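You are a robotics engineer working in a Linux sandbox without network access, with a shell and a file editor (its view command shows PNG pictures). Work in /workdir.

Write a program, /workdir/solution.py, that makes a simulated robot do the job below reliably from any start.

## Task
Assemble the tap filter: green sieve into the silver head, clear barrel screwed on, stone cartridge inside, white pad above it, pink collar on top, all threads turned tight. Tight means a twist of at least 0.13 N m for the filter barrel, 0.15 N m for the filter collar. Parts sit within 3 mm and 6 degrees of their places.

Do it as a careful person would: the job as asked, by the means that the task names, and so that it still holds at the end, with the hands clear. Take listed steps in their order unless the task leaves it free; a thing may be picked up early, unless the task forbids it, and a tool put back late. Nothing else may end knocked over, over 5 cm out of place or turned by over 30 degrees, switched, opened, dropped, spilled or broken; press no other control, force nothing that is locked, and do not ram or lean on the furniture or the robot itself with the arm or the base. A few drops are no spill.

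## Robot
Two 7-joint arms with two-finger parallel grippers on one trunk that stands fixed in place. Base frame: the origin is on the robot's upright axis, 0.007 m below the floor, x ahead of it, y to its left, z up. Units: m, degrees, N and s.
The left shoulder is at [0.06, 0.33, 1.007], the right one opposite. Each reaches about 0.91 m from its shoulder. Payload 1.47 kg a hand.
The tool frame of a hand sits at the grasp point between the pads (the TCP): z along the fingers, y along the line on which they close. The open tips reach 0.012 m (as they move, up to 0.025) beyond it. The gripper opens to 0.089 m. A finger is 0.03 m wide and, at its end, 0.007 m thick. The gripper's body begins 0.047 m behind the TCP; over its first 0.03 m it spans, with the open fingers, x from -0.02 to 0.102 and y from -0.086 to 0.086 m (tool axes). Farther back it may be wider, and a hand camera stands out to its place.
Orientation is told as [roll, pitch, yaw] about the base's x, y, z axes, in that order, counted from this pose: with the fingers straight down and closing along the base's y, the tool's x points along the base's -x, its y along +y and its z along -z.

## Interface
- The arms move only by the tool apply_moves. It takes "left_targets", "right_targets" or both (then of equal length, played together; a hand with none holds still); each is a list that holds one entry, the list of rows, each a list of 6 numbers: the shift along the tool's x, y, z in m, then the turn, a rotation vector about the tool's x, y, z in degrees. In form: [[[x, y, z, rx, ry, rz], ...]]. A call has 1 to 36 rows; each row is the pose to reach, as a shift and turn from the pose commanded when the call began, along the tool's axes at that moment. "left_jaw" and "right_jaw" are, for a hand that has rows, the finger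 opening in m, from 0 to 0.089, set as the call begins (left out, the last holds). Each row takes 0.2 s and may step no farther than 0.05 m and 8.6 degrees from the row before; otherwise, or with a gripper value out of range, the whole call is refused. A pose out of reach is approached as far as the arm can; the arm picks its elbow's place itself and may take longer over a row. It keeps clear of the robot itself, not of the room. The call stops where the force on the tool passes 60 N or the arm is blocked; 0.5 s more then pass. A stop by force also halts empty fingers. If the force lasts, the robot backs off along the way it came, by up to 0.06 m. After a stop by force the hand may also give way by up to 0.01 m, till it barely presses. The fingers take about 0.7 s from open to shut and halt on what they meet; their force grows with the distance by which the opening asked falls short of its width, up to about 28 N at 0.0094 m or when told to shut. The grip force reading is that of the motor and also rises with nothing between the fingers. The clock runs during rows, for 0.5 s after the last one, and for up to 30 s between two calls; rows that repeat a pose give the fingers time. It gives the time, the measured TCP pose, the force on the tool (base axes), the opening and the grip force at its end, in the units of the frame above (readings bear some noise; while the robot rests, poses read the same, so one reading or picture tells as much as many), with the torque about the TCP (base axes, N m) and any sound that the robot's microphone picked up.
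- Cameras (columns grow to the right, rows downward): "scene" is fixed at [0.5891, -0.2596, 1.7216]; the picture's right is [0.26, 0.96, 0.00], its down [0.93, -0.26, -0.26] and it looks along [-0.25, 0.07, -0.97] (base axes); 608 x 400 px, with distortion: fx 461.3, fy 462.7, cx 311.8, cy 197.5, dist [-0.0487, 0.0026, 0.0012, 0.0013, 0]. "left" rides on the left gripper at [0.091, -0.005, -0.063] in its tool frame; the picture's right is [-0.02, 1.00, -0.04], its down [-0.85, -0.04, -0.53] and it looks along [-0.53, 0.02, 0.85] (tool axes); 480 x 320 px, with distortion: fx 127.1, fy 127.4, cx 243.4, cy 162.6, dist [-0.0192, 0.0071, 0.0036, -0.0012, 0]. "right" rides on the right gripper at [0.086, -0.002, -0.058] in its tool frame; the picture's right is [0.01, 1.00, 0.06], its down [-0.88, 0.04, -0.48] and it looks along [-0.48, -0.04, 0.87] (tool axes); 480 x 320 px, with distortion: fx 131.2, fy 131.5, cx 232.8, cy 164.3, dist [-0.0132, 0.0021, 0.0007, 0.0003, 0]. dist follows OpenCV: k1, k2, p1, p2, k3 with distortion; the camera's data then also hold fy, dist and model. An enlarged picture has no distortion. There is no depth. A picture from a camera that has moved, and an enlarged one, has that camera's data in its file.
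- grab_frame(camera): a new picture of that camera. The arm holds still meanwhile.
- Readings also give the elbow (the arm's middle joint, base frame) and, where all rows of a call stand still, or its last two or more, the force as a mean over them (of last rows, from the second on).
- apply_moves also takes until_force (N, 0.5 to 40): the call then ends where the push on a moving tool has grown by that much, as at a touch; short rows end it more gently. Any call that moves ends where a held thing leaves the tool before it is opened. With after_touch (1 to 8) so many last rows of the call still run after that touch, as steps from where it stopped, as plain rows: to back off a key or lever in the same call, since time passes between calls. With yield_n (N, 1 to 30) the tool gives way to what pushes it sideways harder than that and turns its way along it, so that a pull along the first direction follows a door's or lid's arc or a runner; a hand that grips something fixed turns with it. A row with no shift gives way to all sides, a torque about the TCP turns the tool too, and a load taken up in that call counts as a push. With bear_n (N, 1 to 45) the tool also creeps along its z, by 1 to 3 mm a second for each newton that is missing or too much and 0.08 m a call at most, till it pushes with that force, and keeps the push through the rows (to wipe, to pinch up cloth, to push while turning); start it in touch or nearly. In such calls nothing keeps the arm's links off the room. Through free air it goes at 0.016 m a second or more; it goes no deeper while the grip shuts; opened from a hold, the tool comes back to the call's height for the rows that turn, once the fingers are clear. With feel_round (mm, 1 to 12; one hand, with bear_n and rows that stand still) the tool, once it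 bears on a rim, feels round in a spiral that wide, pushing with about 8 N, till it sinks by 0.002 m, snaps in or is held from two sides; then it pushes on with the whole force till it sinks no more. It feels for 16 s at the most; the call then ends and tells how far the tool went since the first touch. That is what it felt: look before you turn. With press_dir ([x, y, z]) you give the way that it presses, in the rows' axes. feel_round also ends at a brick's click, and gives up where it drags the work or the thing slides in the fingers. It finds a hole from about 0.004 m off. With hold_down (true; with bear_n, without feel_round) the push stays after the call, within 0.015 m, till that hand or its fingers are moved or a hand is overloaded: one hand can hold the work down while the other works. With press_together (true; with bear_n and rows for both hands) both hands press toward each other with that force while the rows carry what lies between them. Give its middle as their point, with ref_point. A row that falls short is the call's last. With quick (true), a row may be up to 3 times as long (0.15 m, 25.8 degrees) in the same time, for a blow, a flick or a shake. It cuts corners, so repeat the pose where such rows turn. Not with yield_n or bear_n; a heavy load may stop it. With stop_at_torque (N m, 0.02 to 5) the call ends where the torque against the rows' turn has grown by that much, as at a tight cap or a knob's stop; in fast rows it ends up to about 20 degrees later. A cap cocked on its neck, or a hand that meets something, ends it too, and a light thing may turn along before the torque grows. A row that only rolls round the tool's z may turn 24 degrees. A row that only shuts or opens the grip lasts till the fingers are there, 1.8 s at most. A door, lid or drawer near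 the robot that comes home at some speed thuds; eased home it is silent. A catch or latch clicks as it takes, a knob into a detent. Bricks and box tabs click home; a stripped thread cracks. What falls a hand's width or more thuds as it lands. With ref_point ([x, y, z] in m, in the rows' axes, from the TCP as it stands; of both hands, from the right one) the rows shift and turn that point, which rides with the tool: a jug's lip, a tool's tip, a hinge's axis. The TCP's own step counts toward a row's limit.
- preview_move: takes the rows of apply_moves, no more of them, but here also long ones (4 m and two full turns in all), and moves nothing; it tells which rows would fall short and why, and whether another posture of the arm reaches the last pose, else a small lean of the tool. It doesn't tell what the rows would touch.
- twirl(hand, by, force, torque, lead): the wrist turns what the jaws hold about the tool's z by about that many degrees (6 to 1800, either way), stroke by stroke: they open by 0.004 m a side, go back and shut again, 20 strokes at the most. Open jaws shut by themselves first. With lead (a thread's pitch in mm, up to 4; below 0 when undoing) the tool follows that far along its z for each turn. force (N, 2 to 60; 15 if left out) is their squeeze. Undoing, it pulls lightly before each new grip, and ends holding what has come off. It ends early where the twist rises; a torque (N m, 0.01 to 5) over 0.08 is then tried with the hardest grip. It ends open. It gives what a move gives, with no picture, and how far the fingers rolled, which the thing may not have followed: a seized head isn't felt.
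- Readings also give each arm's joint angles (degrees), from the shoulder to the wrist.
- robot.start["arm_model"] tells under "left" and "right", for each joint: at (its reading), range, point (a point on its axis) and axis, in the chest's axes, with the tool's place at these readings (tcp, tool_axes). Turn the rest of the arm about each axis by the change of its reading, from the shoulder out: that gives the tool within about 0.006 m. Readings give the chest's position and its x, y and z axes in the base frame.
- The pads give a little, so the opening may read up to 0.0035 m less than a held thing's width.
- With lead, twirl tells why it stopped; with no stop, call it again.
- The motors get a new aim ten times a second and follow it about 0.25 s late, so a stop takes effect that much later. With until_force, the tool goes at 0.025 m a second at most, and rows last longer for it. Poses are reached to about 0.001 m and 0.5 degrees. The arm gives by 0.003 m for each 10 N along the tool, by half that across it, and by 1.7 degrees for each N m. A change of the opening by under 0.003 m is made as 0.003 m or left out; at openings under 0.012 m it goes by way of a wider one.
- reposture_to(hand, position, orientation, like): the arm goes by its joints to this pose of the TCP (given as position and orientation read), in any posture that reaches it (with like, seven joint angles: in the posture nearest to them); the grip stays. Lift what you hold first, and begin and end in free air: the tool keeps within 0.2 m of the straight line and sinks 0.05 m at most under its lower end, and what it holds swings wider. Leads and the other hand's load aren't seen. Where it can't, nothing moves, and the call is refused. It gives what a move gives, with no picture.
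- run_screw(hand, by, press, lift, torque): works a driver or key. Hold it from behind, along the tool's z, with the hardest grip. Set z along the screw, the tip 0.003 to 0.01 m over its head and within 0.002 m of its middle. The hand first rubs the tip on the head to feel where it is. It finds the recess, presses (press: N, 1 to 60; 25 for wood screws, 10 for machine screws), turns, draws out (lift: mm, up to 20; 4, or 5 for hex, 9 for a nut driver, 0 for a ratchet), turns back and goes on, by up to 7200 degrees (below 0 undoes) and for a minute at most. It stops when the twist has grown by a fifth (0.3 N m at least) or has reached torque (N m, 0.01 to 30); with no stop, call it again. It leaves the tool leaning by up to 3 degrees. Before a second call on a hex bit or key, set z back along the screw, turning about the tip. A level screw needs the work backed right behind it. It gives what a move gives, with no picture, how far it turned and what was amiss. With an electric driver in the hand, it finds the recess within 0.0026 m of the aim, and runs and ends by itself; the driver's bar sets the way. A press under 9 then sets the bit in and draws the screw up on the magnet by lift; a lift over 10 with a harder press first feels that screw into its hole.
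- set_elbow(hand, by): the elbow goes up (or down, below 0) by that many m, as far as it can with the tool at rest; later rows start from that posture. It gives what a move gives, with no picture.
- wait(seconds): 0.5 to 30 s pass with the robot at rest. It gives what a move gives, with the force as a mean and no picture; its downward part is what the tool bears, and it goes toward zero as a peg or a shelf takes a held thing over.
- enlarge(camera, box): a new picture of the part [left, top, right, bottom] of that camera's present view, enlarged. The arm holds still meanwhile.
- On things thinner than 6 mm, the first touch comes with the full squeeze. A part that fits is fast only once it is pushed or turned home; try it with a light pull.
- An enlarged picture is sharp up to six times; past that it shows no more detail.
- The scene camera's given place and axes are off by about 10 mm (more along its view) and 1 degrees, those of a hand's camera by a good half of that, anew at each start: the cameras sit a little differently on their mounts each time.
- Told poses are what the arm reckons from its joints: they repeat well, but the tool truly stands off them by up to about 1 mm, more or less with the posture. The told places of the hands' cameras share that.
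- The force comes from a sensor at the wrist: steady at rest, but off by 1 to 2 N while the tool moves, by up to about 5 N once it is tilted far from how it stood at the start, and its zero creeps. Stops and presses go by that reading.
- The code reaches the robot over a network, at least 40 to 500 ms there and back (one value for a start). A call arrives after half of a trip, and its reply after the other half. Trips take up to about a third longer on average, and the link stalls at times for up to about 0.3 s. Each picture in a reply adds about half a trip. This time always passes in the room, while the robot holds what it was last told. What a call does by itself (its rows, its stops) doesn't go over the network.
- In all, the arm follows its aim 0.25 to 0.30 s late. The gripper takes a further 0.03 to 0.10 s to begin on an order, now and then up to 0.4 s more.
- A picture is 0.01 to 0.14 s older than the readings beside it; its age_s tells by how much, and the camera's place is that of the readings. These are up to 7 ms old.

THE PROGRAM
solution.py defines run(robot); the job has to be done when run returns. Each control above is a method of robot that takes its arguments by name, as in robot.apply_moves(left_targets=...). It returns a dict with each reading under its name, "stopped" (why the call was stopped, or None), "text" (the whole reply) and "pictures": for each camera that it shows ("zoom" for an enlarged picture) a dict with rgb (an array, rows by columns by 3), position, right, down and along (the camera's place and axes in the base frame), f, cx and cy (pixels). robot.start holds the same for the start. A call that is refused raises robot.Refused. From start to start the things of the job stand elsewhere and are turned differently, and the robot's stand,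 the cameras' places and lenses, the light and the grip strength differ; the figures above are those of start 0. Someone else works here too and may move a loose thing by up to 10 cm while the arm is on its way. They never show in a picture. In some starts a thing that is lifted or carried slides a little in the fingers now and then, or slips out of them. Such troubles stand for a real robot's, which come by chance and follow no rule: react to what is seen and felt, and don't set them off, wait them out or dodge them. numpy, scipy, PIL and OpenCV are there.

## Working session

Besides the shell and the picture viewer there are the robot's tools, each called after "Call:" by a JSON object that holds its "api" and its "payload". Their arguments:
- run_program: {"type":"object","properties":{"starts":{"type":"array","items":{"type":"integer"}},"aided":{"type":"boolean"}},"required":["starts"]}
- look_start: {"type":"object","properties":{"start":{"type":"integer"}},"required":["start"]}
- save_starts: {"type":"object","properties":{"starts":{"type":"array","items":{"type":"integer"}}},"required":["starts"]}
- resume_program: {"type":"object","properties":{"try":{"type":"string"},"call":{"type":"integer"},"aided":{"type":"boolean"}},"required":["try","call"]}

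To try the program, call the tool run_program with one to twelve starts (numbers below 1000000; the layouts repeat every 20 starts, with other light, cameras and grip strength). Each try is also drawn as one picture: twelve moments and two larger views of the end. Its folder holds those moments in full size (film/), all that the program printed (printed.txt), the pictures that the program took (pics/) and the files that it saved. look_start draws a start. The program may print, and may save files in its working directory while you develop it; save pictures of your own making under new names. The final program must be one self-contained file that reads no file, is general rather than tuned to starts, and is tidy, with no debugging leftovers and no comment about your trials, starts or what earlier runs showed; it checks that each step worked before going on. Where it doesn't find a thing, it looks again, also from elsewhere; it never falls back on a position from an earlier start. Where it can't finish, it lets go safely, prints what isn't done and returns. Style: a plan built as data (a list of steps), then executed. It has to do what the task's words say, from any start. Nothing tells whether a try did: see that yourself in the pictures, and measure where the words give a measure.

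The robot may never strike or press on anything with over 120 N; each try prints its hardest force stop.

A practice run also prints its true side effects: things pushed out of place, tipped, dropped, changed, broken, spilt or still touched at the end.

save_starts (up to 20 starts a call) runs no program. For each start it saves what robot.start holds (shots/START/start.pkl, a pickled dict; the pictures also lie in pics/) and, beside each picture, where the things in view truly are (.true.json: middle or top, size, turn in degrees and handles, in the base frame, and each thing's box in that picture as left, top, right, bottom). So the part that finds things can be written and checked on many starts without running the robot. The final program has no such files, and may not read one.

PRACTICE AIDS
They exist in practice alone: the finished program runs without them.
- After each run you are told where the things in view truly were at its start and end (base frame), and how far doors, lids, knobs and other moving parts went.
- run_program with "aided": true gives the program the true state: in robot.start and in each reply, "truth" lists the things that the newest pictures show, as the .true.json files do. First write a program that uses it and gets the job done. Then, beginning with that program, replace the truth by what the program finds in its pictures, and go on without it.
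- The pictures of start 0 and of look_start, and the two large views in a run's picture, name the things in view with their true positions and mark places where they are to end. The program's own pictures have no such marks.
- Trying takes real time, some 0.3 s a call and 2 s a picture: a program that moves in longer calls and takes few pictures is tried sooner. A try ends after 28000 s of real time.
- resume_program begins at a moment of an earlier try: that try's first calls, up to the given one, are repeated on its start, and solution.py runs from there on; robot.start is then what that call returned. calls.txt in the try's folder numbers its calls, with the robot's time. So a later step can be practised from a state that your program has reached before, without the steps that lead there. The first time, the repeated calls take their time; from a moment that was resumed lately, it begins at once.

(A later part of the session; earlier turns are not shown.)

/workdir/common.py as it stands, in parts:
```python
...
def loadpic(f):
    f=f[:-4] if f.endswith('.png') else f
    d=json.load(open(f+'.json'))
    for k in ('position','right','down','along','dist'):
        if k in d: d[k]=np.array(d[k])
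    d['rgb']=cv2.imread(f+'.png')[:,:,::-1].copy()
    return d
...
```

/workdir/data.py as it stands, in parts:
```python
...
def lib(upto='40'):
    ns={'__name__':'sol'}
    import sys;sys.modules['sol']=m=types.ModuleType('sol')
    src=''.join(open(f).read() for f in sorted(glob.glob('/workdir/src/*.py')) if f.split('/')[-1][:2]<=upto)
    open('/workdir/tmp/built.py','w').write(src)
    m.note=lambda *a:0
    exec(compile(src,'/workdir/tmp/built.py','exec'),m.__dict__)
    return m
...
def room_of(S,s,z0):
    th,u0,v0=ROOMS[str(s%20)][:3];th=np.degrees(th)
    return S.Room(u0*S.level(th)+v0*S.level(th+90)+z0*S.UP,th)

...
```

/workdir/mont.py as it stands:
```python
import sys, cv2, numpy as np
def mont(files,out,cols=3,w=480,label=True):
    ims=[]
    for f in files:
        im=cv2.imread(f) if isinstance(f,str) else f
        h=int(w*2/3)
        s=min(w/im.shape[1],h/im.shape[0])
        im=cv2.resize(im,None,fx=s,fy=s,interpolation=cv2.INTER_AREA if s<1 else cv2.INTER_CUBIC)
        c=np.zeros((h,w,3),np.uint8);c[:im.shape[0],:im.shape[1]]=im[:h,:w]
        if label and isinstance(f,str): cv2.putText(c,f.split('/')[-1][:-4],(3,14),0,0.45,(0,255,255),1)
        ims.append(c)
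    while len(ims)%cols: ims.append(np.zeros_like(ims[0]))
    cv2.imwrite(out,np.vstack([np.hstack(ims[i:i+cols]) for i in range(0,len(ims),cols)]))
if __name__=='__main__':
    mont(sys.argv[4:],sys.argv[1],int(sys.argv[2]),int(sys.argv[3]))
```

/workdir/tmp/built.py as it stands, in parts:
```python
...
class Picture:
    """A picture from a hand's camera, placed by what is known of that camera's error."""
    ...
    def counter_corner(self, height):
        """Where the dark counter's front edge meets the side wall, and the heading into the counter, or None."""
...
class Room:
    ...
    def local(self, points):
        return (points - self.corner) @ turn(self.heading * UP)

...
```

View /workdir/tmp/m.png

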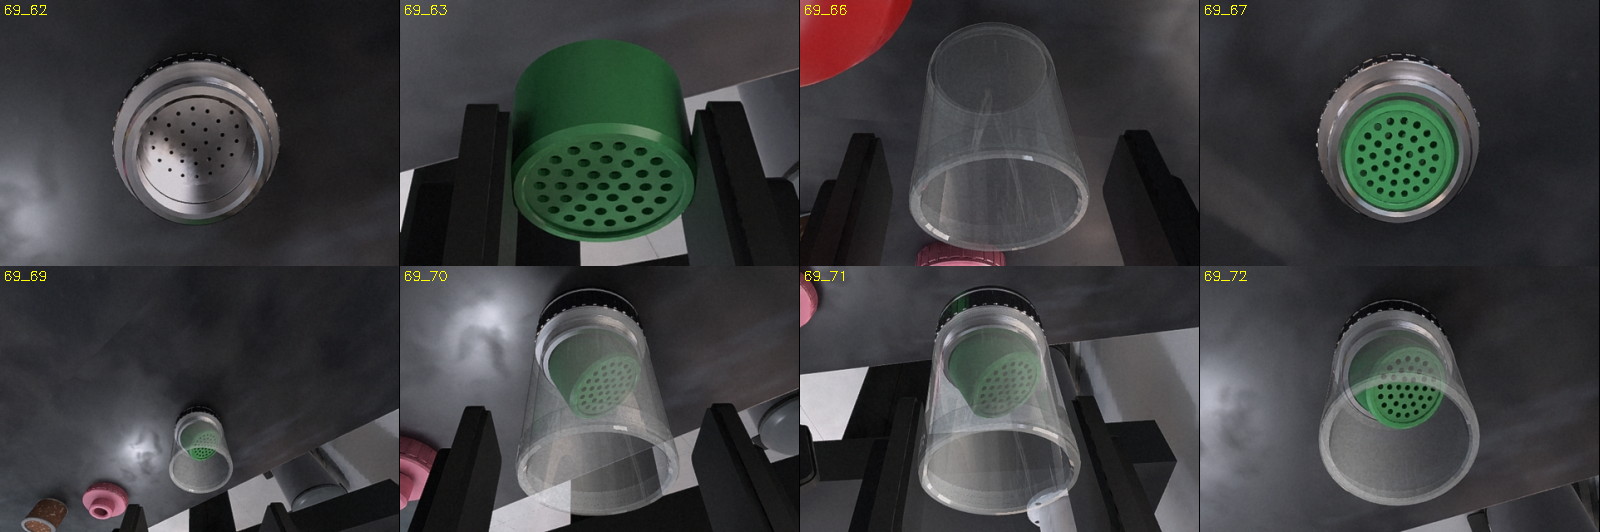

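```bash
cd /workdir && cat > w1.py <<'E'
from data import *
import sys
S=lib();np.set_printoptions(precision=3,suppress=True,linewidth=200)
arm=types.SimpleNamespace(camera_error=np.zeros(6),calibrated=False)
rng=np.random.default_rng(0);seen=set();bad=[]
for d in sorted(glob.glob('runs/0[2-9][0-9]_start*')+glob.glob('runs/1*_start*')):
    s=int(d.split('start')[1]);fs=[f for f in sorted(glob.glob(d+'/pics/*_right.png')) if '/000_' not in f]
    if int(d[5:8])<23 or s in seen or not fs or not glob.glob(d+'/log.txt'): continue
    seen.add(s);p=S.Picture(arm,loadpic(fs[0]));r=room_of(S,s,.75);out=[]
    for k in range(4):
        arm.camera_error=rng.normal(0,1,6)*[.003,.003,.004,.3,.3,.3]*(k>0)
        c=p.counter_corner(.75+rng.normal(0,.005)*(k>0))
        out.append([9,9,9] if c is None else np.r_[r.local(c[0])[:2],(c[1]-r.heading)/100])
    out=np.array(out)
    if np.abs(out).max()>0.04 or np.ptp(out,axis=0).max()>0.025: print(s,out.round(2).tolist());bad.append(fs[0])
print(len(seen),bad)
if bad: mont(bad,'tmp/m.png',2,720)
E
python3 w1.py
```

```text
65 [[-0.01, 0.01, -0.01], [-0.01, 0.03, -0.01], [-0.01, 0.01, -0.01], [-0.01, 0.04, -0.01]]
68 [[0.0, -0.0, 0.0], [0.0, 0.01, 0.0], [-0.0, 0.01, 0.0], [-0.0, -0.03, 0.0]]
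70 [[-0.01, -0.02, 0.0], [-0.13, 0.25, 0.04], [-0.14, 0.24, 0.04], [-0.13, 0.24, 0.04]]
72 [[-0.01, -0.03, -0.01], [0.0, -0.05, 0.0], [-0.01, -0.03, -0.01], [-0.01, -0.03, -0.01]]
22 ['runs/026_start65/pics/007_right.png', 'runs/026_start68/pics/008_right.png', 'runs/026_start70/pics/007_right.png', 'runs/033_start72/pics/008_right.png']
```

View /workdir/tmp/m.png

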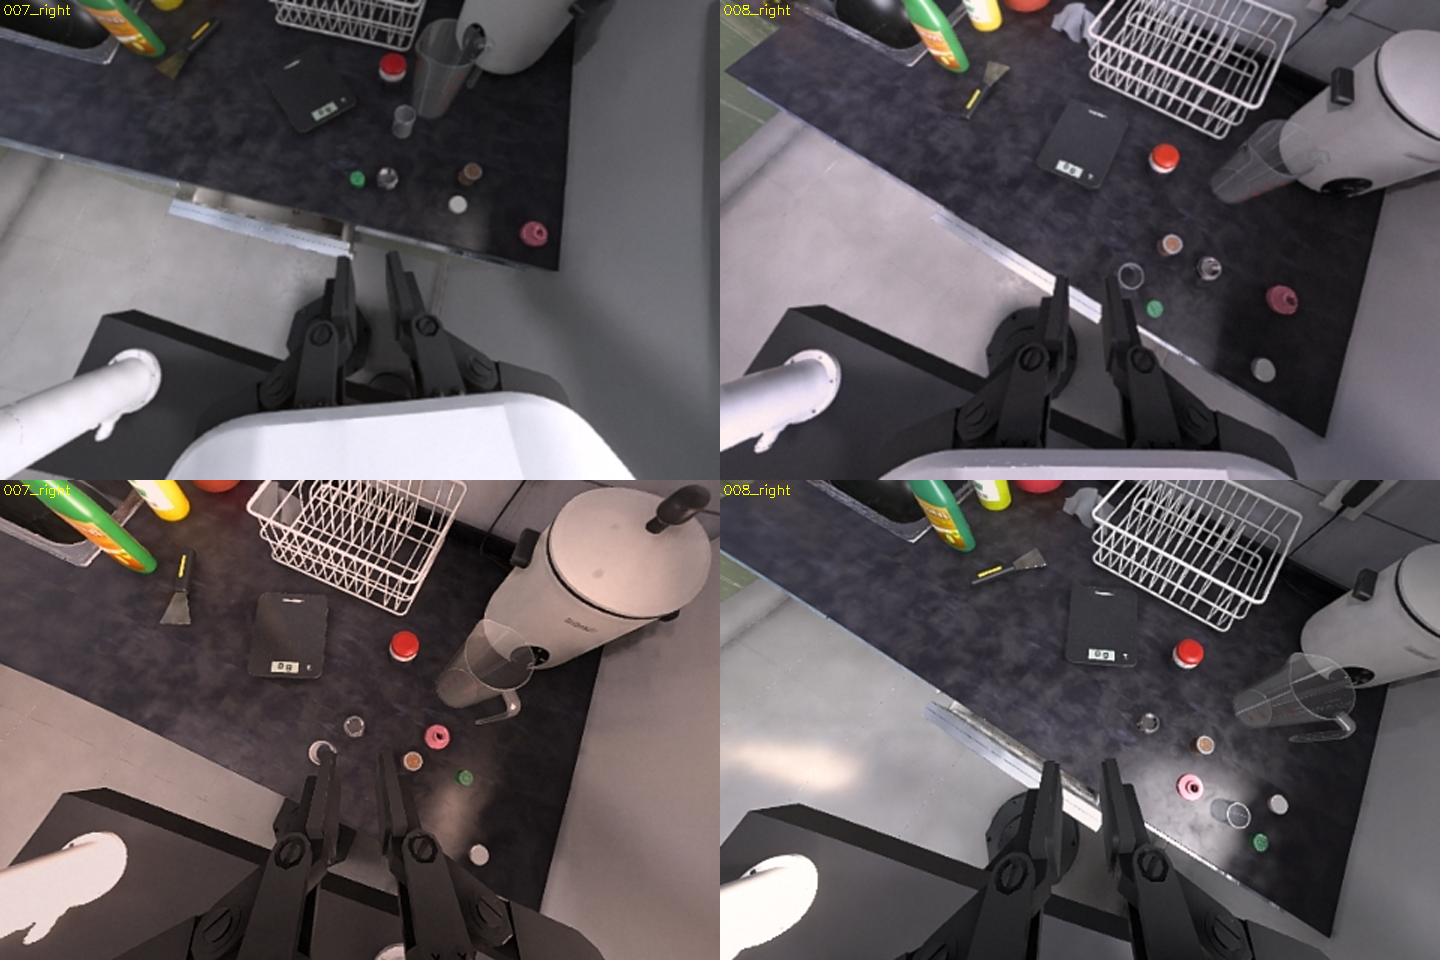

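```bash
cd /workdir && wc -l src/*.py && cat src/10_base.py src/15_parts.py
```

```text
  103 src/10_base.py
   55 src/15_parts.py
  194 src/20_vision.py
  255 src/30_arm.py
  124 src/40_room.py
  608 src/50_job.py
 1339 total
"""Assembles the tap filter with two arms.

The right hand finds the parts with its camera, stands the head on a free spot and
stacks the rest on it. The left hand holds the head while a thread is turned tight,
and fetches what the right one cannot reach. The job itself is the list PLAN at the
end of this file.

Lengths are in m and angles in degrees. A pose is [x, y, z, lean x, lean y, yaw]:
the hand points down, is turned by yaw, and then leans by that rotation vector.
"""
import copy
import itertools
from dataclasses import dataclass, replace

import cv2
import numpy as np
from scipy.optimize import least_squares
from scipy.spatial.transform import Rotation


class Setback(Exception):
    """Something did not go as meant; the step may be tried again."""


# ---------------------------------------------------------------- geometry

MM = 0.001
UP = np.array([0.0, 0.0, 1.0])
FINGERS_DOWN = np.diag([-1.0, 1.0, -1.0])


def length(vector):
    return np.linalg.norm(vector, axis=-1)


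def level(angle):
    """The level unit vector that points at this angle from the base's x."""
    angle = np.radians(angle)
    return np.stack([np.cos(angle), np.sin(angle), np.zeros_like(angle)], axis=-1)


def bearing(vector):
    return np.degrees(np.arctan2(vector[1], vector[0]))


def turn(rotation_vector):
    return Rotation.from_rotvec(rotation_vector, degrees=True).as_matrix()


def turn_vector(matrix):
    return Rotation.from_matrix(matrix).as_rotvec(degrees=True)


def make_pose(position, yaw, tilt=0.0):
    """A pose whose fingers close along a level line; tilt raises the camera's side."""
    return np.r_[position, tilt * level(yaw + 90)[:2], yaw]


def axes_of(pose):
    """The tool's axes, as columns, for one pose or many."""
    pose = np.asarray(pose)
    return turn(pose[..., 3:] * [1, 1, 0]) @ turn(pose[..., 3:] * UP) @ FINGERS_DOWN


def lean_of(direction):
    """The level rotation vector that takes straight up to this direction."""
    axis = np.cross(UP, direction)
    return axis / max(length(axis), 1e-9) * np.degrees(np.arctan2(length(axis), direction[2]))


def pose_of(position, axes, near_yaw):
    lean = lean_of(-axes[:, 2])
    yaw = bearing(-(turn(-lean) @ axes)[:, 0])
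    return np.r_[position, lean[:2], near_yaw + (yaw - near_yaw + 180) % 360 - 180]


def shifted(pose, shift=(0, 0, 0), yaw=0.0):
    return pose + np.r_[shift, 0, 0, yaw]


def backed(pose, distance):
    """The pose drawn back along the fingers."""
    return shifted(pose, -distance * axes_of(pose)[:, 2])


def placing(local, point, yaw, tilt=0.0):
    """The pose that brings a place given in the tool's frame to this point."""
    pose = make_pose(point, yaw, tilt)
    return shifted(pose, -axes_of(pose) @ local)


def between(start, goal, step, turn_step=8.0):
    """Evenly spaced poses after start, up to goal."""
    change = goal - start
    angle = np.hypot(length(change[3:5]), change[5]) + 0.3 * min(length(change[3:5]), abs(change[5]))
    count = int(max(1, np.ceil(length(change[:3]) / step), np.ceil(angle / turn_step)))
    return start + np.outer(np.arange(1, count + 1) / count, change)


def along(corners, step):
    return np.vstack([between(a, b, step) for a, b in zip(corners, corners[1:])])


# ---------------------------------------------------------------- the things

WHOLE, NEAR, WIDE_NEAR, FAR = (-180, 180), (-75, 75), (-125, 125), (110, 250)
ANY = (-9, 9)


@dataclass(frozen=True)
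class Shape:
    """A round thing at its usual size. Lengths are in mm, heights count from its foot."""
    name: str
    width: float
    height: float
    rings: tuple                   # its edges: radius, height, and the arc that a camera sees
    face: tuple                    # radius and height of the ring on which its colour is judged
    redness: tuple = (-0.17, 0.17)  # this and the next two: ranges, as logarithms of ratios
    blueness: tuple = (-0.3, 0.2)
    lightness: tuple = ANY
    least_match: float = 0.8
    grip: float = 4.0              # how high the fingertips take it
    seat: float = 0.0              # how high its foot sits in the finished filter
    threaded: bool = False


HEAD = Shape("head", 47.7, 25.0, face=(12, 25), least_match=0.55, threaded=True,
             rings=((20.2, 25.2, WHOLE), (24.0, 17.1, WIDE_NEAR), (22.7, 0.8, NEAR),
                    (16.6, 25.0, WHOLE), (16.5, 18.0, FAR)))
SIEVE = Shape("sieve", 31.65, 20.3, face=(13, 20), redness=(-2, -0.17), blueness=(-2, 0), grip=12, seat=4.2,
              rings=((16.1, 20.5, WHOLE), (15.9, 1.5, NEAR)))
BARREL = Shape("barrel", 47.0, 53.9, face=(22, 54), grip=34, seat=16.7, threaded=True,
               rings=((24.0, 54.5, WHOLE), (20.9, 54.3, WHOLE), (23.9, 1.6, NEAR), (20.9, 2.1, FAR)))
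CARTRIDGE = Shape("cartridge", 39.7, 33.3, face=(10, 33), redness=(0.1, 0.7), blueness=(-0.9, -0.1), grip=21, seat=24.9,
                  rings=((20.0, 33.6, WHOLE), (15.4, 34.7, WHOLE), (19.8, 2.6, NEAR)))
PAD = Shape("pad", 39.5, 10.9, face=(13, 11), lightness=(0.2, 9), least_match=1.35, grip=1.5, seat=58.2,
            rings=((19.8, 10.8, WHOLE), (19.7, 2.3, NEAR)))
COLLAR = Shape("collar", 54.2, 26.0, face=(21, 14), redness=(0.08, 0.85), blueness=(-0.15, 0.5), seat=61.5, threaded=True,
               rings=((27.6, 13.7, WHOLE), (8.1, 25.9, WHOLE), (13.0, 27.3, WHOLE), (27.8, 2.2, NEAR)))
TIMER = Shape("timer", 64, 58, face=(20, 52), redness=(0.7, 9), blueness=ANY, least_match=0.6,
              rings=((31.5, 48, WHOLE), (31.5, 37, NEAR)))
JUG = Shape("jug", 124, 148, face=(40, 0), least_match=0.5, rings=((48, 0, WHOLE), (60, 144, WIDE_NEAR)))
JUG_HANDLE, JUG_SPOUT = 0.093, 0.06

PARTS = (COLLAR, SIEVE, CARTRIDGE, PAD, BARREL, HEAD)  # the easiest to tell apart come first


def stacked(parts):
    """How these parts, from the head upward, look when they are put together."""
    top, casing = parts[-1], [part for part in parts if part.threaded][-1]
    if top is HEAD:
        return HEAD
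    edges = [(casing, 0), (casing, 1), (HEAD, 2)] + ([] if top is casing else [(top, 0)])
    rings = [(part.rings[i][0], part.rings[i][1] + part.seat, part.rings[i][2]) for part, i in edges]
    return replace(top, name=HEAD.name, width=casing.width, height=casing.seat + casing.height, rings=tuple(rings),
                   face=(top.face[0], top.face[1] + top.seat), least_match=0.5, grip=casing.seat + casing.grip)
```

```bash
cd /workdir && cat src/20_vision.py
```

```text
# ---------------------------------------------------------------- seeing
# A fit places a shape: [x, y, z of its foot, scale, lean x, lean y].


def ring_points(rings, fits, eye, count):
    """Points on the arcs seen from the eye, as an array of fits by rings by count by 3."""
    radius, height = (np.array([ring[i] for ring in rings])[:, None] * MM for i in (0, 1))
    angles = np.radians([np.linspace(*ring[2], count) for ring in rings])
    local = np.stack([radius * np.cos(angles), radius * np.sin(angles), height + 0 * angles], axis=-1)
    facing = np.outer(bearing((eye - fits[:, :3]).T), UP)
    frames = turn(np.c_[fits[:, 4:], np.zeros(len(fits))]) @ turn(facing) * fits[:, 3, None, None]
    return fits[:, None, None, :3] + local @ frames.transpose(0, 2, 1)[:, None]


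def box_around(foot, reach, height):
    return foot + [reach * level(angle) + z * UP for angle in range(0, 360, 30) for z in (0, height)]


class Picture:
    """A picture from a hand's camera, placed by what is known of that camera's error."""

    def __init__(self, arm, data):
        self.arm, self.data, self.rgb = arm, data, data["rgb"].astype(np.float32)
        self.told_axes = np.column_stack([data[k] for k in ("right", "down", "along")])
        self.fields = {}

    @property
    def eye(self):
        return self.data["position"] + self.told_axes @ self.arm.camera_error[:3]

    @property
    def axes(self):
        return self.told_axes @ turn(self.arm.camera_error[3:])

    def project(self, points):
        seen = (points - self.eye) @ self.axes
        x, y = (seen[..., i] / np.maximum(seen[..., 2], 1e-3) for i in (0, 1))
        if "dist" in self.data:
            k1, k2, p1, p2, _ = self.data["dist"]
            r2 = x * x + y * y
            gain = 1 + k1 * r2 + k2 * r2 * r2
            x, y = (x * gain + 2 * p1 * x * y + p2 * (r2 + 2 * x * x),
                    y * gain + 2 * p2 * x * y + p1 * (r2 + 2 * y * y))
        f = self.data["f"]
        pixels = np.stack([self.data["cx"] + f * x, self.data["cy"] + self.data.get("fy", f) * y], axis=-1)
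        return pixels.clip(-1e4, 1e4).astype(np.float32)

    def pixel_size(self, point):
        return (point - self.eye) @ self.axes[:, 2] / self.data["f"]

    def colours(self, points):
        """The colours at a grid of points; not a number where they are out of view."""
        return cv2.remap(self.rgb + 5, self.project(points), None, cv2.INTER_LINEAR, borderValue=[np.nan] * 3)

    def edges(self, spread):
        """The edges' strength against their surroundings, as vectors at twice their angle."""
        if spread not in self.fields:
            red, green, blue = cv2.split(cv2.GaussianBlur(self.rgb + 8, (0, 0), 0.8))
            image = np.dstack([np.sqrt((red + green + blue) / 3), 25 * (red - green) / (red + green + 30)])
            dx, dy = cv2.Sobel(image, -1, 1, 0) / 8, cv2.Sobel(image, -1, 0, 1) / 8
            field = np.dstack([(dx * dx - dy * dy).sum(axis=2), (2 * dx * dy).sum(axis=2)])
            strength = np.sqrt(length(field)) + 1e-6
            around = np.sqrt(cv2.GaussianBlur(strength ** 2, (0, 0), 6)) + 0.08
            self.fields[spread] = cv2.GaussianBlur(field / (strength * around)[..., None], (0, 0), spread)
        return self.fields[spread]

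    def match(self, rings, fits, spread, count):
        """For each fit, how well the rings lie on edges."""
        pixels = self.project(ring_points(rings, fits, self.eye, count + 2))
        tx, ty = np.moveaxis(pixels[:, :, 2:] - pixels[:, :, :-2], -1, 0).reshape(2, len(fits), -1)
        field = cv2.remap(self.edges(spread), pixels[:, :, 1:-1].reshape(len(fits), -1, 2), None, cv2.INTER_LINEAR)
        across = (field[..., 0] * (ty * ty - tx * tx) - field[..., 1] * 2 * tx * ty) / (tx * tx + ty * ty + 1e-9)
        weights = np.repeat([end - start for _, _, (start, end) in rings], count)
        return across @ weights / weights.sum()

    def refine(self, rings, fit, free, spreads):
        """Climbs to the best fit nearby, changing only the numbers listed in free. Returns it with its match."""
        pixel, radius = self.pixel_size(fit[:3]), rings[0][0] * MM
        units = np.diag([pixel, pixel, pixel, pixel / radius, *[np.degrees(pixel / radius)] * 2])[list(free)]
        moves = np.array(list(itertools.product((0, -1, 1), repeat=len(free)))) @ units
        for spread in spreads:
            step = spread
            for _ in range(40):
                scores = self.match(rings, fit + step * moves, spread, 48)
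                fit = fit + step * moves[scores.argmax()]
                if scores.argmax() == 0:
                    step /= 2
                    if step < spread / 10:
                        break
        return fit, scores.max()

    def looks(self, shape, fit):
        """The redness, blueness and lightness of the shape's face at this fit."""
        rings = ring_points([(*shape.face, WHOLE), (0.8 * shape.width, 0, WHOLE)], fit[None], self.eye, 32)[0]
        face, ground = (ring[~np.isnan(ring[:, 0])] for ring in np.log(self.colours(rings)))
        if len(face) < 16 or len(ground) == 0:
            return [np.nan] * 3
        red, green, blue = np.median(face, axis=0) - np.log(np.median(self.rgb[::4, ::4], axis=(0, 1)) + 5)
        return red - green, blue - green, np.median(face) - np.median(ground)

    def looks_like(self, shape, fit):
        ranges = shape.redness, shape.blueness, shape.lightness
        return all(low <= value <= high for value, (low, high) in zip(self.looks(shape, fit), ranges))

    def find(self, shape, height, scale, allowed):
        """The best sighting of the shape upright at about this height, with its foot where allowed, or None."""
        radius, top = (size * MM * scale for size in shape.rings[0][:2])
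        rows, columns = np.mgrid[0:self.rgb.shape[0]:3, 0:self.rgb.shape[1]:3]
        rays = np.dstack([columns - self.data["cx"], rows - self.data["cy"], 0 * rows + self.data["f"]]) @ self.axes.T
        rays = rays[rays[..., 2] < 0]
        feet = self.eye + rays * (height + top - self.eye[2]) / rays[:, 2:] - top * UP
        fits = np.c_[feet, np.tile([scale, 0, 0], (len(feet), 1))][allowed(feet)]
        if len(fits) == 0:
            return None
        spread = 2.0 if self.arm.calibrated or radius < 30 * self.pixel_size(np.median(fits[:, :3], axis=0)) else 4.0
        scores, sightings = self.match(shape.rings, fits, spread, 14), []
        for _ in range(4):
            start = fits[scores.argmax()]
            if scores.max() < 0.1:
                break
            scores[length(fits - start) < radius] = 0
            start, _ = self.refine(shape.rings, start, (0, 1) if self.arm.calibrated else (0, 1, 3), [spread])
            fit, score = self.refine(shape.rings, start, (0, 1, 3), (1.2, 0.6))
            if score > shape.least_match and abs(fit[3] / scale - 1) < 0.16 and self.looks_like(shape, fit):
                sightings.append(Sighting(self, fit, score))
        return best_of(sightings)

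    def counter_corner(self, height):
        """Where the dark counter's front edge meets the side wall, and the heading into the counter, or None."""
        below = np.r_[self.eye[:2], height]
        depths, offsets = np.arange(-0.45, 0.75, 0.005), np.arange(-0.7, 0.75, 0.005)

        def shades(heading):
            points = below + depths[:, None, None] * level(heading) + offsets[:, None] * level(heading + 90)
            return np.log(self.colours(points).mean(axis=2) + 5)

        def darkening(image):
            return np.nansum(np.clip(image[:-2] - image[2:], -0.25, 0.25), axis=1)

        def innermost(lines):
            return np.flatnonzero(lines >= 0.6 * lines.max())[-1]

        heading = max(np.arange(-35.0, 55.0), key=lambda angle: darkening(shades(angle)[depths < 0.25]).max())
        image = shades(heading)
        fronts = darkening(image[depths < 0.25])
        front = innermost(fronts)
        walls = darkening(image[front:front + 90, offsets < -0.05].T)
        if fronts.max() < 15 or walls.max() < 9:
            return None
        return below + depths[front] * level(heading) + offsets[innermost(walls)] * level(heading + 90), heading

    def upright_bars(self, feet):
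        """For each foot, how much lighter a thin bar above it is than what lies on both sides of it."""
        aside = np.cross(feet - self.eye, UP)
        aside = (0.016 * aside / length(aside)[:, None])[:, None]
        bars = feet[:, None] + np.linspace(0.035, 0.115, 17)[:, None] * UP
        left, middle, right = (np.log(self.colours(bars + side * aside).mean(axis=2)) for side in (-1, 0, 1))
        return np.nan_to_num(middle - np.maximum(left, right)).clip(0, 0.3).mean(axis=1)


class Sighting:
    def __init__(self, picture, fit, score):
        self.picture, self.fit, self.score = picture, fit, score
        self.seen = (fit[:3] - picture.eye) @ picture.axes / fit[3]

    def foot(self, scale):
        """Where the thing is, judging its distance by its known size."""
        return self.picture.eye + self.picture.axes @ self.seen * scale


def best_of(sightings):
    return max(filter(None, sightings), key=lambda sighting: sighting.score, default=None)


def solve_camera(sightings, height):
    """The camera's error, the scale and the foot that explain sightings of one thing standing at this height."""
    doubts = np.array([6 * MM] * 3 + [0.6] * 3)
    pictures = [sighting.picture for sighting in sightings]
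    seen = np.array([sighting.seen for sighting in sightings])
    eyes, axes = np.array([p.data["position"] for p in pictures]), np.array([p.told_axes for p in pictures])

    def misses(unknowns):
        error, scale, foot = unknowns[:6] * doubts, unknowns[6], np.r_[unknowns[7:], height]
        feet = eyes + np.einsum("nij,nj->ni", axes, error[:3] + scale * seen @ turn(error[3:]).T)
        rays = (foot - eyes) / length(foot - eyes)[:, None] ** 2
        return np.r_[np.cross(feet - foot, rays).ravel() / 0.002, ((feet - foot) * rays).sum(axis=1) / 0.012, unknowns[:6]]

    solution = least_squares(misses, np.r_[np.zeros(6), 1.0, sightings[0].fit[:2]], loss="soft_l1")
    note("camera", solution.x[:6] * doubts * [1e3, 1e3, 1e3, 1, 1, 1], solution.x[6], np.abs(solution.fun[:-6]).max(), len(sightings)) if len(sightings) > 8 else 0
    if np.abs(solution.fun).max() > 6:
        raise Setback("the camera's views do not agree")
    return solution.x[:6] * doubts, solution.x[6], np.r_[solution.x[7:], height]
```

```bash
cd /workdir && cat src/30_arm.py src/40_room.py
```

```text
# ---------------------------------------------------------------- the arms

OPEN = 0.089
ROWS_PER_CALL = 36
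JOINT_LOW = np.array([-80, -60, -75, 32, -160, -85, -158])
JOINT_HIGH = np.array([85, 110, 75, 172, 160, 165, 158])


def finger_reach(gap):
    """How far the fingertips, which swing on links, stand beyond the TCP."""
    return np.sqrt(0.055 ** 2 - (gap / 2 - 0.0095) ** 2) - 0.030


class Kinematics:
    """Foresees the joint angles and the room that an arm takes along a path."""

    def __init__(self, model, chest):
        self.rest = np.array(model["at"])
        self.points = np.array(model["point"]) + chest
        self.axes = np.array(model["axis"]) / length(model["axis"])[:, None]
        self.tcp = np.array(model["tcp"]) + chest
        self.tool = Rotation.from_matrix(np.array(model["tool_axes"]).T).as_matrix()
        self.shoulder = self.points[1]

    def forward(self, joints):
        """The TCP, the tool's axes, and a point and the axis of each joint."""
        turns = turn(self.axes * (joints - self.rest)[:, None])
        rotation, shift = np.eye(3), np.zeros(3)
        points, axes = np.empty((7, 3)), np.empty((7, 3))
        for i in range(7):
            points[i], axes[i] = rotation @ self.points[i] + shift, rotation @ self.axes[i]
            rotation = rotation @ turns[i]
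            shift = points[i] - rotation @ self.points[i]
        return rotation @ self.tcp + shift, rotation @ self.tool, points, axes

    def solve(self, joints, pose, rounds=10, free=np.ones(7)):
        """The nearest joint angles that reach the pose, or None."""
        goal_axes = axes_of(pose)
        for _ in range(rounds):
            tcp, tool, points, axes = self.forward(joints)
            miss = np.r_[pose[:3] - tcp, 0.3 * np.radians(turn_vector(goal_axes @ tool.T))]
            if length(miss) < 0.5 * MM:
                return joints
            jacobian = np.vstack([np.cross(axes, tcp - points).T, 0.3 * axes.T]) * free
            change = jacobian.T @ np.linalg.solve(jacobian @ jacobian.T + 1e-5 * np.eye(6), miss)
            joints = joints + np.degrees(change * min(1, 0.3 / np.abs(change).max()))
        return None

    def upright_posture(self, pose):
        """Joint angles for the pose with the elbow straight above the arm's line."""
        swing = bearing(pose[:3] - self.shoulder) * self.axes[0, 2]
        joints = self.solve(np.array([swing, 0, 0, 110, 0, 70, 0.0]), pose, 100, np.arange(7) != 2)
        return None if joints is None else (joints + 180) % 360 - 180

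    def follow(self, joints, poses):
        """The joint angles at each pose of a path, or None if the arm cannot follow it."""
        track = []
        for pose in poses:
            ahead = self.solve(joints, pose)
            if ahead is None or np.abs(ahead - joints).max() > 35:
                return None
            if np.any(ahead < np.minimum(JOINT_LOW, joints - 1)) or np.any(ahead > np.maximum(JOINT_HIGH, joints + 1)):
                return None
            joints = ahead
            track.append(joints)
        return track

    def balls(self, joints):
        """Balls (x, y, z, radius) that cover the elbow, the forearm and the wrist."""
        tcp, tool, points, axes = self.forward(joints)
        elbow, wrist = points[3], points[5]
        forearm = axes[4] * np.sign(axes[4] @ (elbow - wrist))
        upper_arm = axes[2] * np.sign(axes[2] @ (elbow - self.shoulder))
        centres = [self.shoulder + 0.22 * upper_arm, elbow + 0.04 * axes[3], elbow - 0.04 * axes[3],
                   wrist + 0.27 * forearm, wrist + 0.18 * forearm, wrist + 0.09 * forearm,
                   wrist + 0.04 * axes[5], wrist - 0.04 * axes[5],
                   tcp - 0.27 * tool[:, 2], tcp - 0.21 * tool[:, 2]]
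        return np.c_[centres, [0.06, 0.06, 0.06, 0.06, 0.055, 0.07, 0.055, 0.055, 0.05, 0.045]]


@dataclass
class Load:
    """A thing in the fingers. Places and directions are in the tool's frame."""
    shape: Shape
    scale: float
    tilt: float            # of the hand, when it holds the thing upright
    foot: np.ndarray
    axis: np.ndarray
    seen_foot: np.ndarray  # where the camera's slanting view puts the foot

    def pose(self, foot, yaw):
        """The hand's pose that has the thing upright with its foot there."""
        return placing(self.foot, foot, yaw, self.tilt)

    def balls(self):
        radius, height = self.shape.width / 2 * self.scale * MM, self.shape.height * self.scale * MM
        centres = box_around(5 * MM * UP, radius - 5 * MM, height - 10 * MM)
        return np.c_[self.foot + centres @ axes_of(make_pose(UP, 0, self.tilt)), np.full(len(centres), 7 * MM)]


class Arm:
    """One arm with its gripper and its camera."""

    def __init__(self, robot, side, readings):
        self.robot, self.side, self.readings = robot, side, readings
        self.model = Kinematics(robot.start["arm_model"][side], np.array(readings["chest position"]))
        self.lens = robot.start["pictures"][side]
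        self.mount = self.axes.T @ (np.array(self.lens["position"]) - self.position)
        self.mount_axes = self.axes.T @ np.column_stack([self.lens[k] for k in ("right", "down", "along")])
        self.camera_error, self.calibrated = np.zeros(6), False
        self.load, self.jaw_middle = None, 0.0
        self.aim = pose_of(self.position, self.axes, self.easy_yaw(self.position))

    def reading(self, name):
        return np.array(self.readings[f"{self.side}_{name}"], float)

    @property
    def position(self):
        return self.reading("position")

    @property
    def axes(self):
        return Rotation.from_euler("xyz", self.reading("orientation"), degrees=True).as_matrix() @ FINGERS_DOWN

    @property
    def joints(self):
        return self.reading("joint angles")

    @property
    def gap(self):
        return float(self.reading("finger_gap"))

    def easy_yaw(self, position):
        """The yaw at which the wrist is in the middle of its travel."""
        return bearing(position[:2] - self.model.shoulder[:2]) + 180

    def unwound(self, position):
        """A pose there with the wrist turned part of the way toward the middle of its travel."""
        wrist_axis = self.model.forward(self.joints)[3][6]
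        return make_pose(position, self.aim[5] - 0.4 * self.joints[6] * wrist_axis[2])

    def yaws(self, position):
        """The yaws that the wrist allows there, the nearest to its present one first."""
        return sorted(self.easy_yaw(position) + np.arange(-135, 136, 15), key=lambda yaw: abs(yaw - self.aim[5]))

    def hand_balls(self, gap):
        """Balls (x, y, z, radius) in the tool's frame that cover the gripper and its camera."""
        tip, half = finger_reach(gap), gap / 2
        balls = [(x, side * (half + 0.004), z, 0.006) for side in (-1, 1)
                 for x in (-0.01, 0, 0.01) for z in (tip - 0.005, tip - 0.018)]
        for side in (-1, 1):
            balls += [(0, side * (half + 0.004), -0.008, 0.014), (0, side * (half + 0.008), -0.027, 0.014),
                      (0, side * (0.028 + 0.4 * gap), -0.043, 0.013), (0, side * (0.046 + 0.3 * gap), -0.06, 0.014),
                      (0, side * 0.028, -0.072, 0.03), (0, side * 0.025, -0.1, 0.032)]
        camera = self.mount + [0.008, 0, -0.012]
        balls += [(0, 0, -0.072, 0.03), (0, 0, -0.135, 0.045), (0, 0, -0.165, 0.045), (0, 0.045, -0.16, 0.015),
                  (-0.04, 0, -0.092, 0.021), (-0.04, 0, -0.11, 0.021), (*camera, 0.023),
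                  (0.072, 0, -0.1, 0.014), (0.05, 0, -0.125, 0.014)]
        return np.array(balls)

    def call(self, control, **arguments):
        try:
            return getattr(self.robot, control)(**arguments)
        except self.robot.Refused as refusal:
            raise Setback(f"{control} was refused: {refusal}") from refusal

    def take_aim_from_readings(self):
        self.aim = pose_of(self.position, self.axes, self.aim[5])

    def play(self, poses, jaw=None, **options):
        """Runs through the poses. Returns why the robot stopped early, or None."""
        if jaw is not None:
            options[f"{self.side}_jaw"] = float(np.clip(jaw, 0, OPEN))
        for first in range(0, len(poses), ROWS_PER_CALL):
            batch, axes = np.array(poses[first:first + ROWS_PER_CALL]), axes_of(self.aim)
            rows = np.c_[(batch[:, :3] - self.aim[:3]) @ axes, turn_vector(axes.T @ axes_of(batch))]
            reply = self.call("apply_moves", **{f"{self.side}_targets": [rows.round(6).tolist()]}, **options)
            self.readings.update(reply)
            self.aim = batch[-1]
            if reply["stopped"]:
                self.take_aim_from_readings()
                if self.load and "left the tool" in reply["stopped"]:
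                    lost, self.load = self.load, None
                    raise Setback(f"the {lost.shape.name} slipped out of the fingers")
                return reply["stopped"]
        return None

    def move(self, *corners, step=0.03, jaw=None):
        """Goes through free air by way of these poses."""
        stopped = self.play(along([self.aim, *corners], step), jaw)
        if not stopped and length(self.position - self.aim[:3]) > 3 * MM:
            stopped = self.play([self.aim] * 3)
        if stopped or length(self.position - self.aim[:3]) > 6 * MM:
            self.take_aim_from_readings()
            raise Setback(stopped or f"the {self.side} hand fell short of its pose")

    def feel(self, goal, slow=0.0):
        """Goes to the pose, creeping over the last stretch, and stops at a touch. Returns whether it touched."""
        start = self.aim
        near = goal + (start - goal) * min(1, slow / length(goal[:3] - start[:3]))
        return bool(self.play(np.vstack([between(start, near, 4 * MM), between(near, goal, MM)]), until_force=3.0))

    def line_up(self, place):
        """Holds the load truly upright with its foot right over the place, making up for what the arm misses."""
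        self.move(self.load.pose(place, self.aim[5]), step=0.005)
        for _ in range(2):
            aim = self.aim - np.r_[0, 0, 0, lean_of(self.axes @ self.load.axis)]
            foot = self.position + (self.axes + axes_of(aim) - axes_of(self.aim)) @ self.load.foot
            self.move(shifted(aim, (place - foot) * [1, 1, 0]))
            note("lined up", (self.position + self.axes @ self.load.foot - place) / MM, lean_of(self.axes @ self.load.axis)[:2])

    def set_jaw(self, opening):
        self.play([self.aim] * 3, jaw=opening)

    def squeeze(self, width):
        """Grips a rigid thing of this width."""
        self.set_jaw(width - 0.011)
        if abs(self.gap - width) > 4.5 * MM:
            raise Setback(f"the {self.side} fingers closed to {self.gap / MM:.0f} mm instead of {width / MM:.0f} mm")

    def pinch(self, width):
        """Takes a soft thing of this width so lightly that it hardly buckles."""
        for opening in (width + 7 * MM, width + 2.5 * MM, width - 1.5 * MM):
            self.set_jaw(opening)

    def reposture(self, pose):
        """Goes to the pose by the joints, ending with the elbow upright."""
        joints = self.model.upright_posture(pose)
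        if joints is None:
            raise Setback(f"the {self.side} arm has no posture for its resting pose")
        orientation = Rotation.from_matrix(axes_of(pose) @ FINGERS_DOWN).as_euler("xyz", degrees=True)
        self.readings.update(self.call("reposture_to", hand=self.side, position=pose[:3].tolist(),
                                       orientation=orientation.tolist(), like=joints.tolist()))
        self.aim = pose
        if self.readings["stopped"]:
            self.take_aim_from_readings()
            raise Setback(self.readings["stopped"])

    def picture(self):
        return Picture(self, self.call("grab_frame", camera=self.side)["pictures"][self.side])

    def close_up(self, points):
        """An enlarged picture that frames these points."""
        right, down, ahead = (self.axes @ self.mount_axes).T
        frame = Picture(self, {**self.lens, "position": self.position + self.axes @ self.mount,
                               "right": right, "down": down, "along": ahead})
        size = np.array(frame.rgb.shape[1::-1])
        pixels = np.clip(frame.project(points), 0, size)
        span = pixels.max(axis=0) - pixels.min(axis=0)
        span = size * np.clip((span / size).max(), 1 / 6, 1)
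        corner = np.clip((pixels.max(axis=0) + pixels.min(axis=0) - span) / 2, 0, size - span)
        box = np.r_[corner, corner + span].round().astype(int).tolist()
        return Picture(self, self.call("enlarge", camera=self.side, box=box)["pictures"]["zoom"])


# ---------------------------------------------------------------- keeping clear of things

SILL_DEPTH, SILL_HEIGHT, SILL_THICKNESS = 0.062, 0.27, 0.04
FLAT_CLUTTER = 0.012
TRAVEL_MARGIN, WORK_MARGIN = 0.015, 0.006


class Room:
    """The counter's corner and what stands there.

    The room's own coordinates run from where the side wall meets the front edge:
    into the counter, away from the wall, and up.
    """

    def __init__(self, corner, heading):
        self.corner, self.heading = corner, heading
        self.posts = {}
        self.seen_depth = 0.3
        self.doubt = 0.025

    def local(self, points):
        return (points - self.corner) @ turn(self.heading * UP)

    def world(self, points):
        return np.asarray(points) @ turn(self.heading * UP).T + self.corner

    def mark(self, name, foot, radius, height):
        """Notes an upright cylinder that the hands have to keep clear of."""
        self.posts[name] = np.array([foot[0], foot[1], radius, height])
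        self.seen_depth = max(self.seen_depth, self.local(foot)[0] + 0.05)

    def foot(self, name):
        return np.r_[self.posts[name][:2], self.corner[2]]

    def clearance(self, balls, ignore=()):
        """The distance from each ball to the wall, the sill, the posts, and the unseen rear."""
        depth, offset, height = np.moveaxis(self.local(balls[..., :3]), -1, 0)
        sill = np.hypot(np.maximum(offset - SILL_DEPTH, 0),
                        np.maximum(np.abs(height - SILL_HEIGHT) - SILL_THICKNESS / 2, 0))
        distance = np.minimum(np.minimum(offset, sill), self.seen_depth - depth)
        for name, (x, y, radius, top) in self.posts.items():
            if name not in ignore:
                aside, above = np.hypot(balls[..., 0] - x, balls[..., 1] - y) - radius, height - top
                distance = np.minimum(distance, np.hypot(np.maximum(aside, 0), np.maximum(above, 0)))
        return distance - balls[..., 3] - self.doubt

    def hand_clearance(self, arm, poses, gap, ignore=()):
        """For each pose, the least distance from the hand and its load to anything."""
        poses = np.atleast_2d(poses)
        shape = arm.hand_balls(gap)
        behind_fingers = shape[:, 2] < -0.05
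        if arm.load:
            shape = np.vstack([shape, arm.load.balls()])
        centres = poses[:, None, :3] + shape[:, :3] @ axes_of(poses).transpose(0, 2, 1)
        balls = np.dstack([centres, np.broadcast_to(shape[:, 3], centres.shape[:2])])
        body = balls[:, np.flatnonzero(behind_fingers)]
        over_counter = (body[..., 2] - body[..., 3]).min(axis=1) - self.corner[2] - FLAT_CLUTTER
        return np.minimum(self.clearance(balls, ignore).min(axis=1), over_counter)

    def arm_track(self, arm, joints, poses):
        """The joint angles along a path, or None if the arm cannot follow it clear of things."""
        track = arm.model.follow(joints, poses)
        if track is None:
            return None
        room = self.clearance(np.array([arm.model.balls(q) for q in [joints] + track])).min(axis=1)
        return track if room.min() >= min(0.008, room[0] - 2 * MM) else None

    def allows(self, arm, path, gap, ignore=()):
        """Whether the hand has room along this path, and the arm a posture for each of its corners."""
        if self.hand_clearance(arm, along([path[0], *path], 0.01), gap, ignore).min() < WORK_MARGIN:
            return False
        joints = arm.model.upright_posture(path[0])
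        if joints is None or np.any(joints < JOINT_LOW) or np.any(joints > JOINT_HIGH):
            return False
        return self.arm_track(arm, joints, along([path[0], *path], 0.04)) is not None

    def route(self, arm, path, gap):
        """The corners of a short, free way to the start of a path that the arm can then follow, or None."""
        start, goal = arm.aim, path[0]
        ends = self.hand_clearance(arm, [start, goal], gap) - 2 * MM
        ways, tries = self.ways(start, goal), 0
        for widening, corners in itertools.product((0.1, 0.0), ways):
            poses = along([start, *corners], 0.01)
            from_ends = np.stack([length(poses[:, :3] - end[:3]) for end in (start, goal)], axis=1)
            margins = np.minimum(TRAVEL_MARGIN, (ends + widening * from_ends).min(axis=1))
            if np.all(self.hand_clearance(arm, poses, gap) >= margins):
                if self.arm_track(arm, arm.joints, along([start, *corners, *path], 0.04)):
                    return corners
                tries += 1
                if tries == 12:
                    break
        return None

    def ways(self, start, goal):
        """Ways from start to goal, shortest first: up, across (by way of a stop, or not) and down."""
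        def at(pose, height):
            return shifted(pose, max(height - pose[2], 0) * UP)

        stops = [None] + [self.world([depth, offset, 0]) for depth in (-0.04, 0.08, 0.2) for offset in (0.2, 0.35, 0.5)]
        ways = [[goal]]
        for height, stop in itertools.product(self.corner[2] + np.array([0.07, 0.1, 0.13, 0.17, 0.22, 0.3]), stops):
            leave, arrive = at(start, height), at(goal, height)
            if stop is None:
                ways += [[leave, arrive, goal], [arrive, goal], [leave, goal]]
            else:
                ways += [[leave, np.r_[stop[:2], height, turned[3:]], arrive, goal] for turned in (start, goal)]
        ways = [[b for a, b in zip([start] + way, way) if np.abs(b - a).max() > 1e-9] or [goal] for way in ways]
        return sorted(ways, key=lambda way: length(np.diff([start] + way, axis=0)[:, :3]).sum() + 0.01 * len(way))

    def on_counter(self, feet):
        depth, offset, _ = self.local(feet).T
        return (depth > -0.01) & (depth < 0.6) & (offset > -0.01) & (offset < 0.85)

    def is_free(self, spot, reach, ignore=()):
        """Whether this is a spot in the front part of the counter with nothing within reach of it."""
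        depth, offset, _ = self.local(spot)
        return 0.075 < depth < 0.29 and 0.17 < offset < 0.49 and self.clearance(np.r_[spot, reach], ignore) > 0

    def free_spots(self, near, reach=0.06, ignore=()):
        grid = itertools.product(np.arange(0.08, 0.29, 0.02), np.arange(0.18, 0.49, 0.02), [0])
        spots = sorted(self.world(list(grid)), key=lambda spot: length(spot - near))
        return [spot for spot in spots if self.is_free(spot, reach, ignore)]
```

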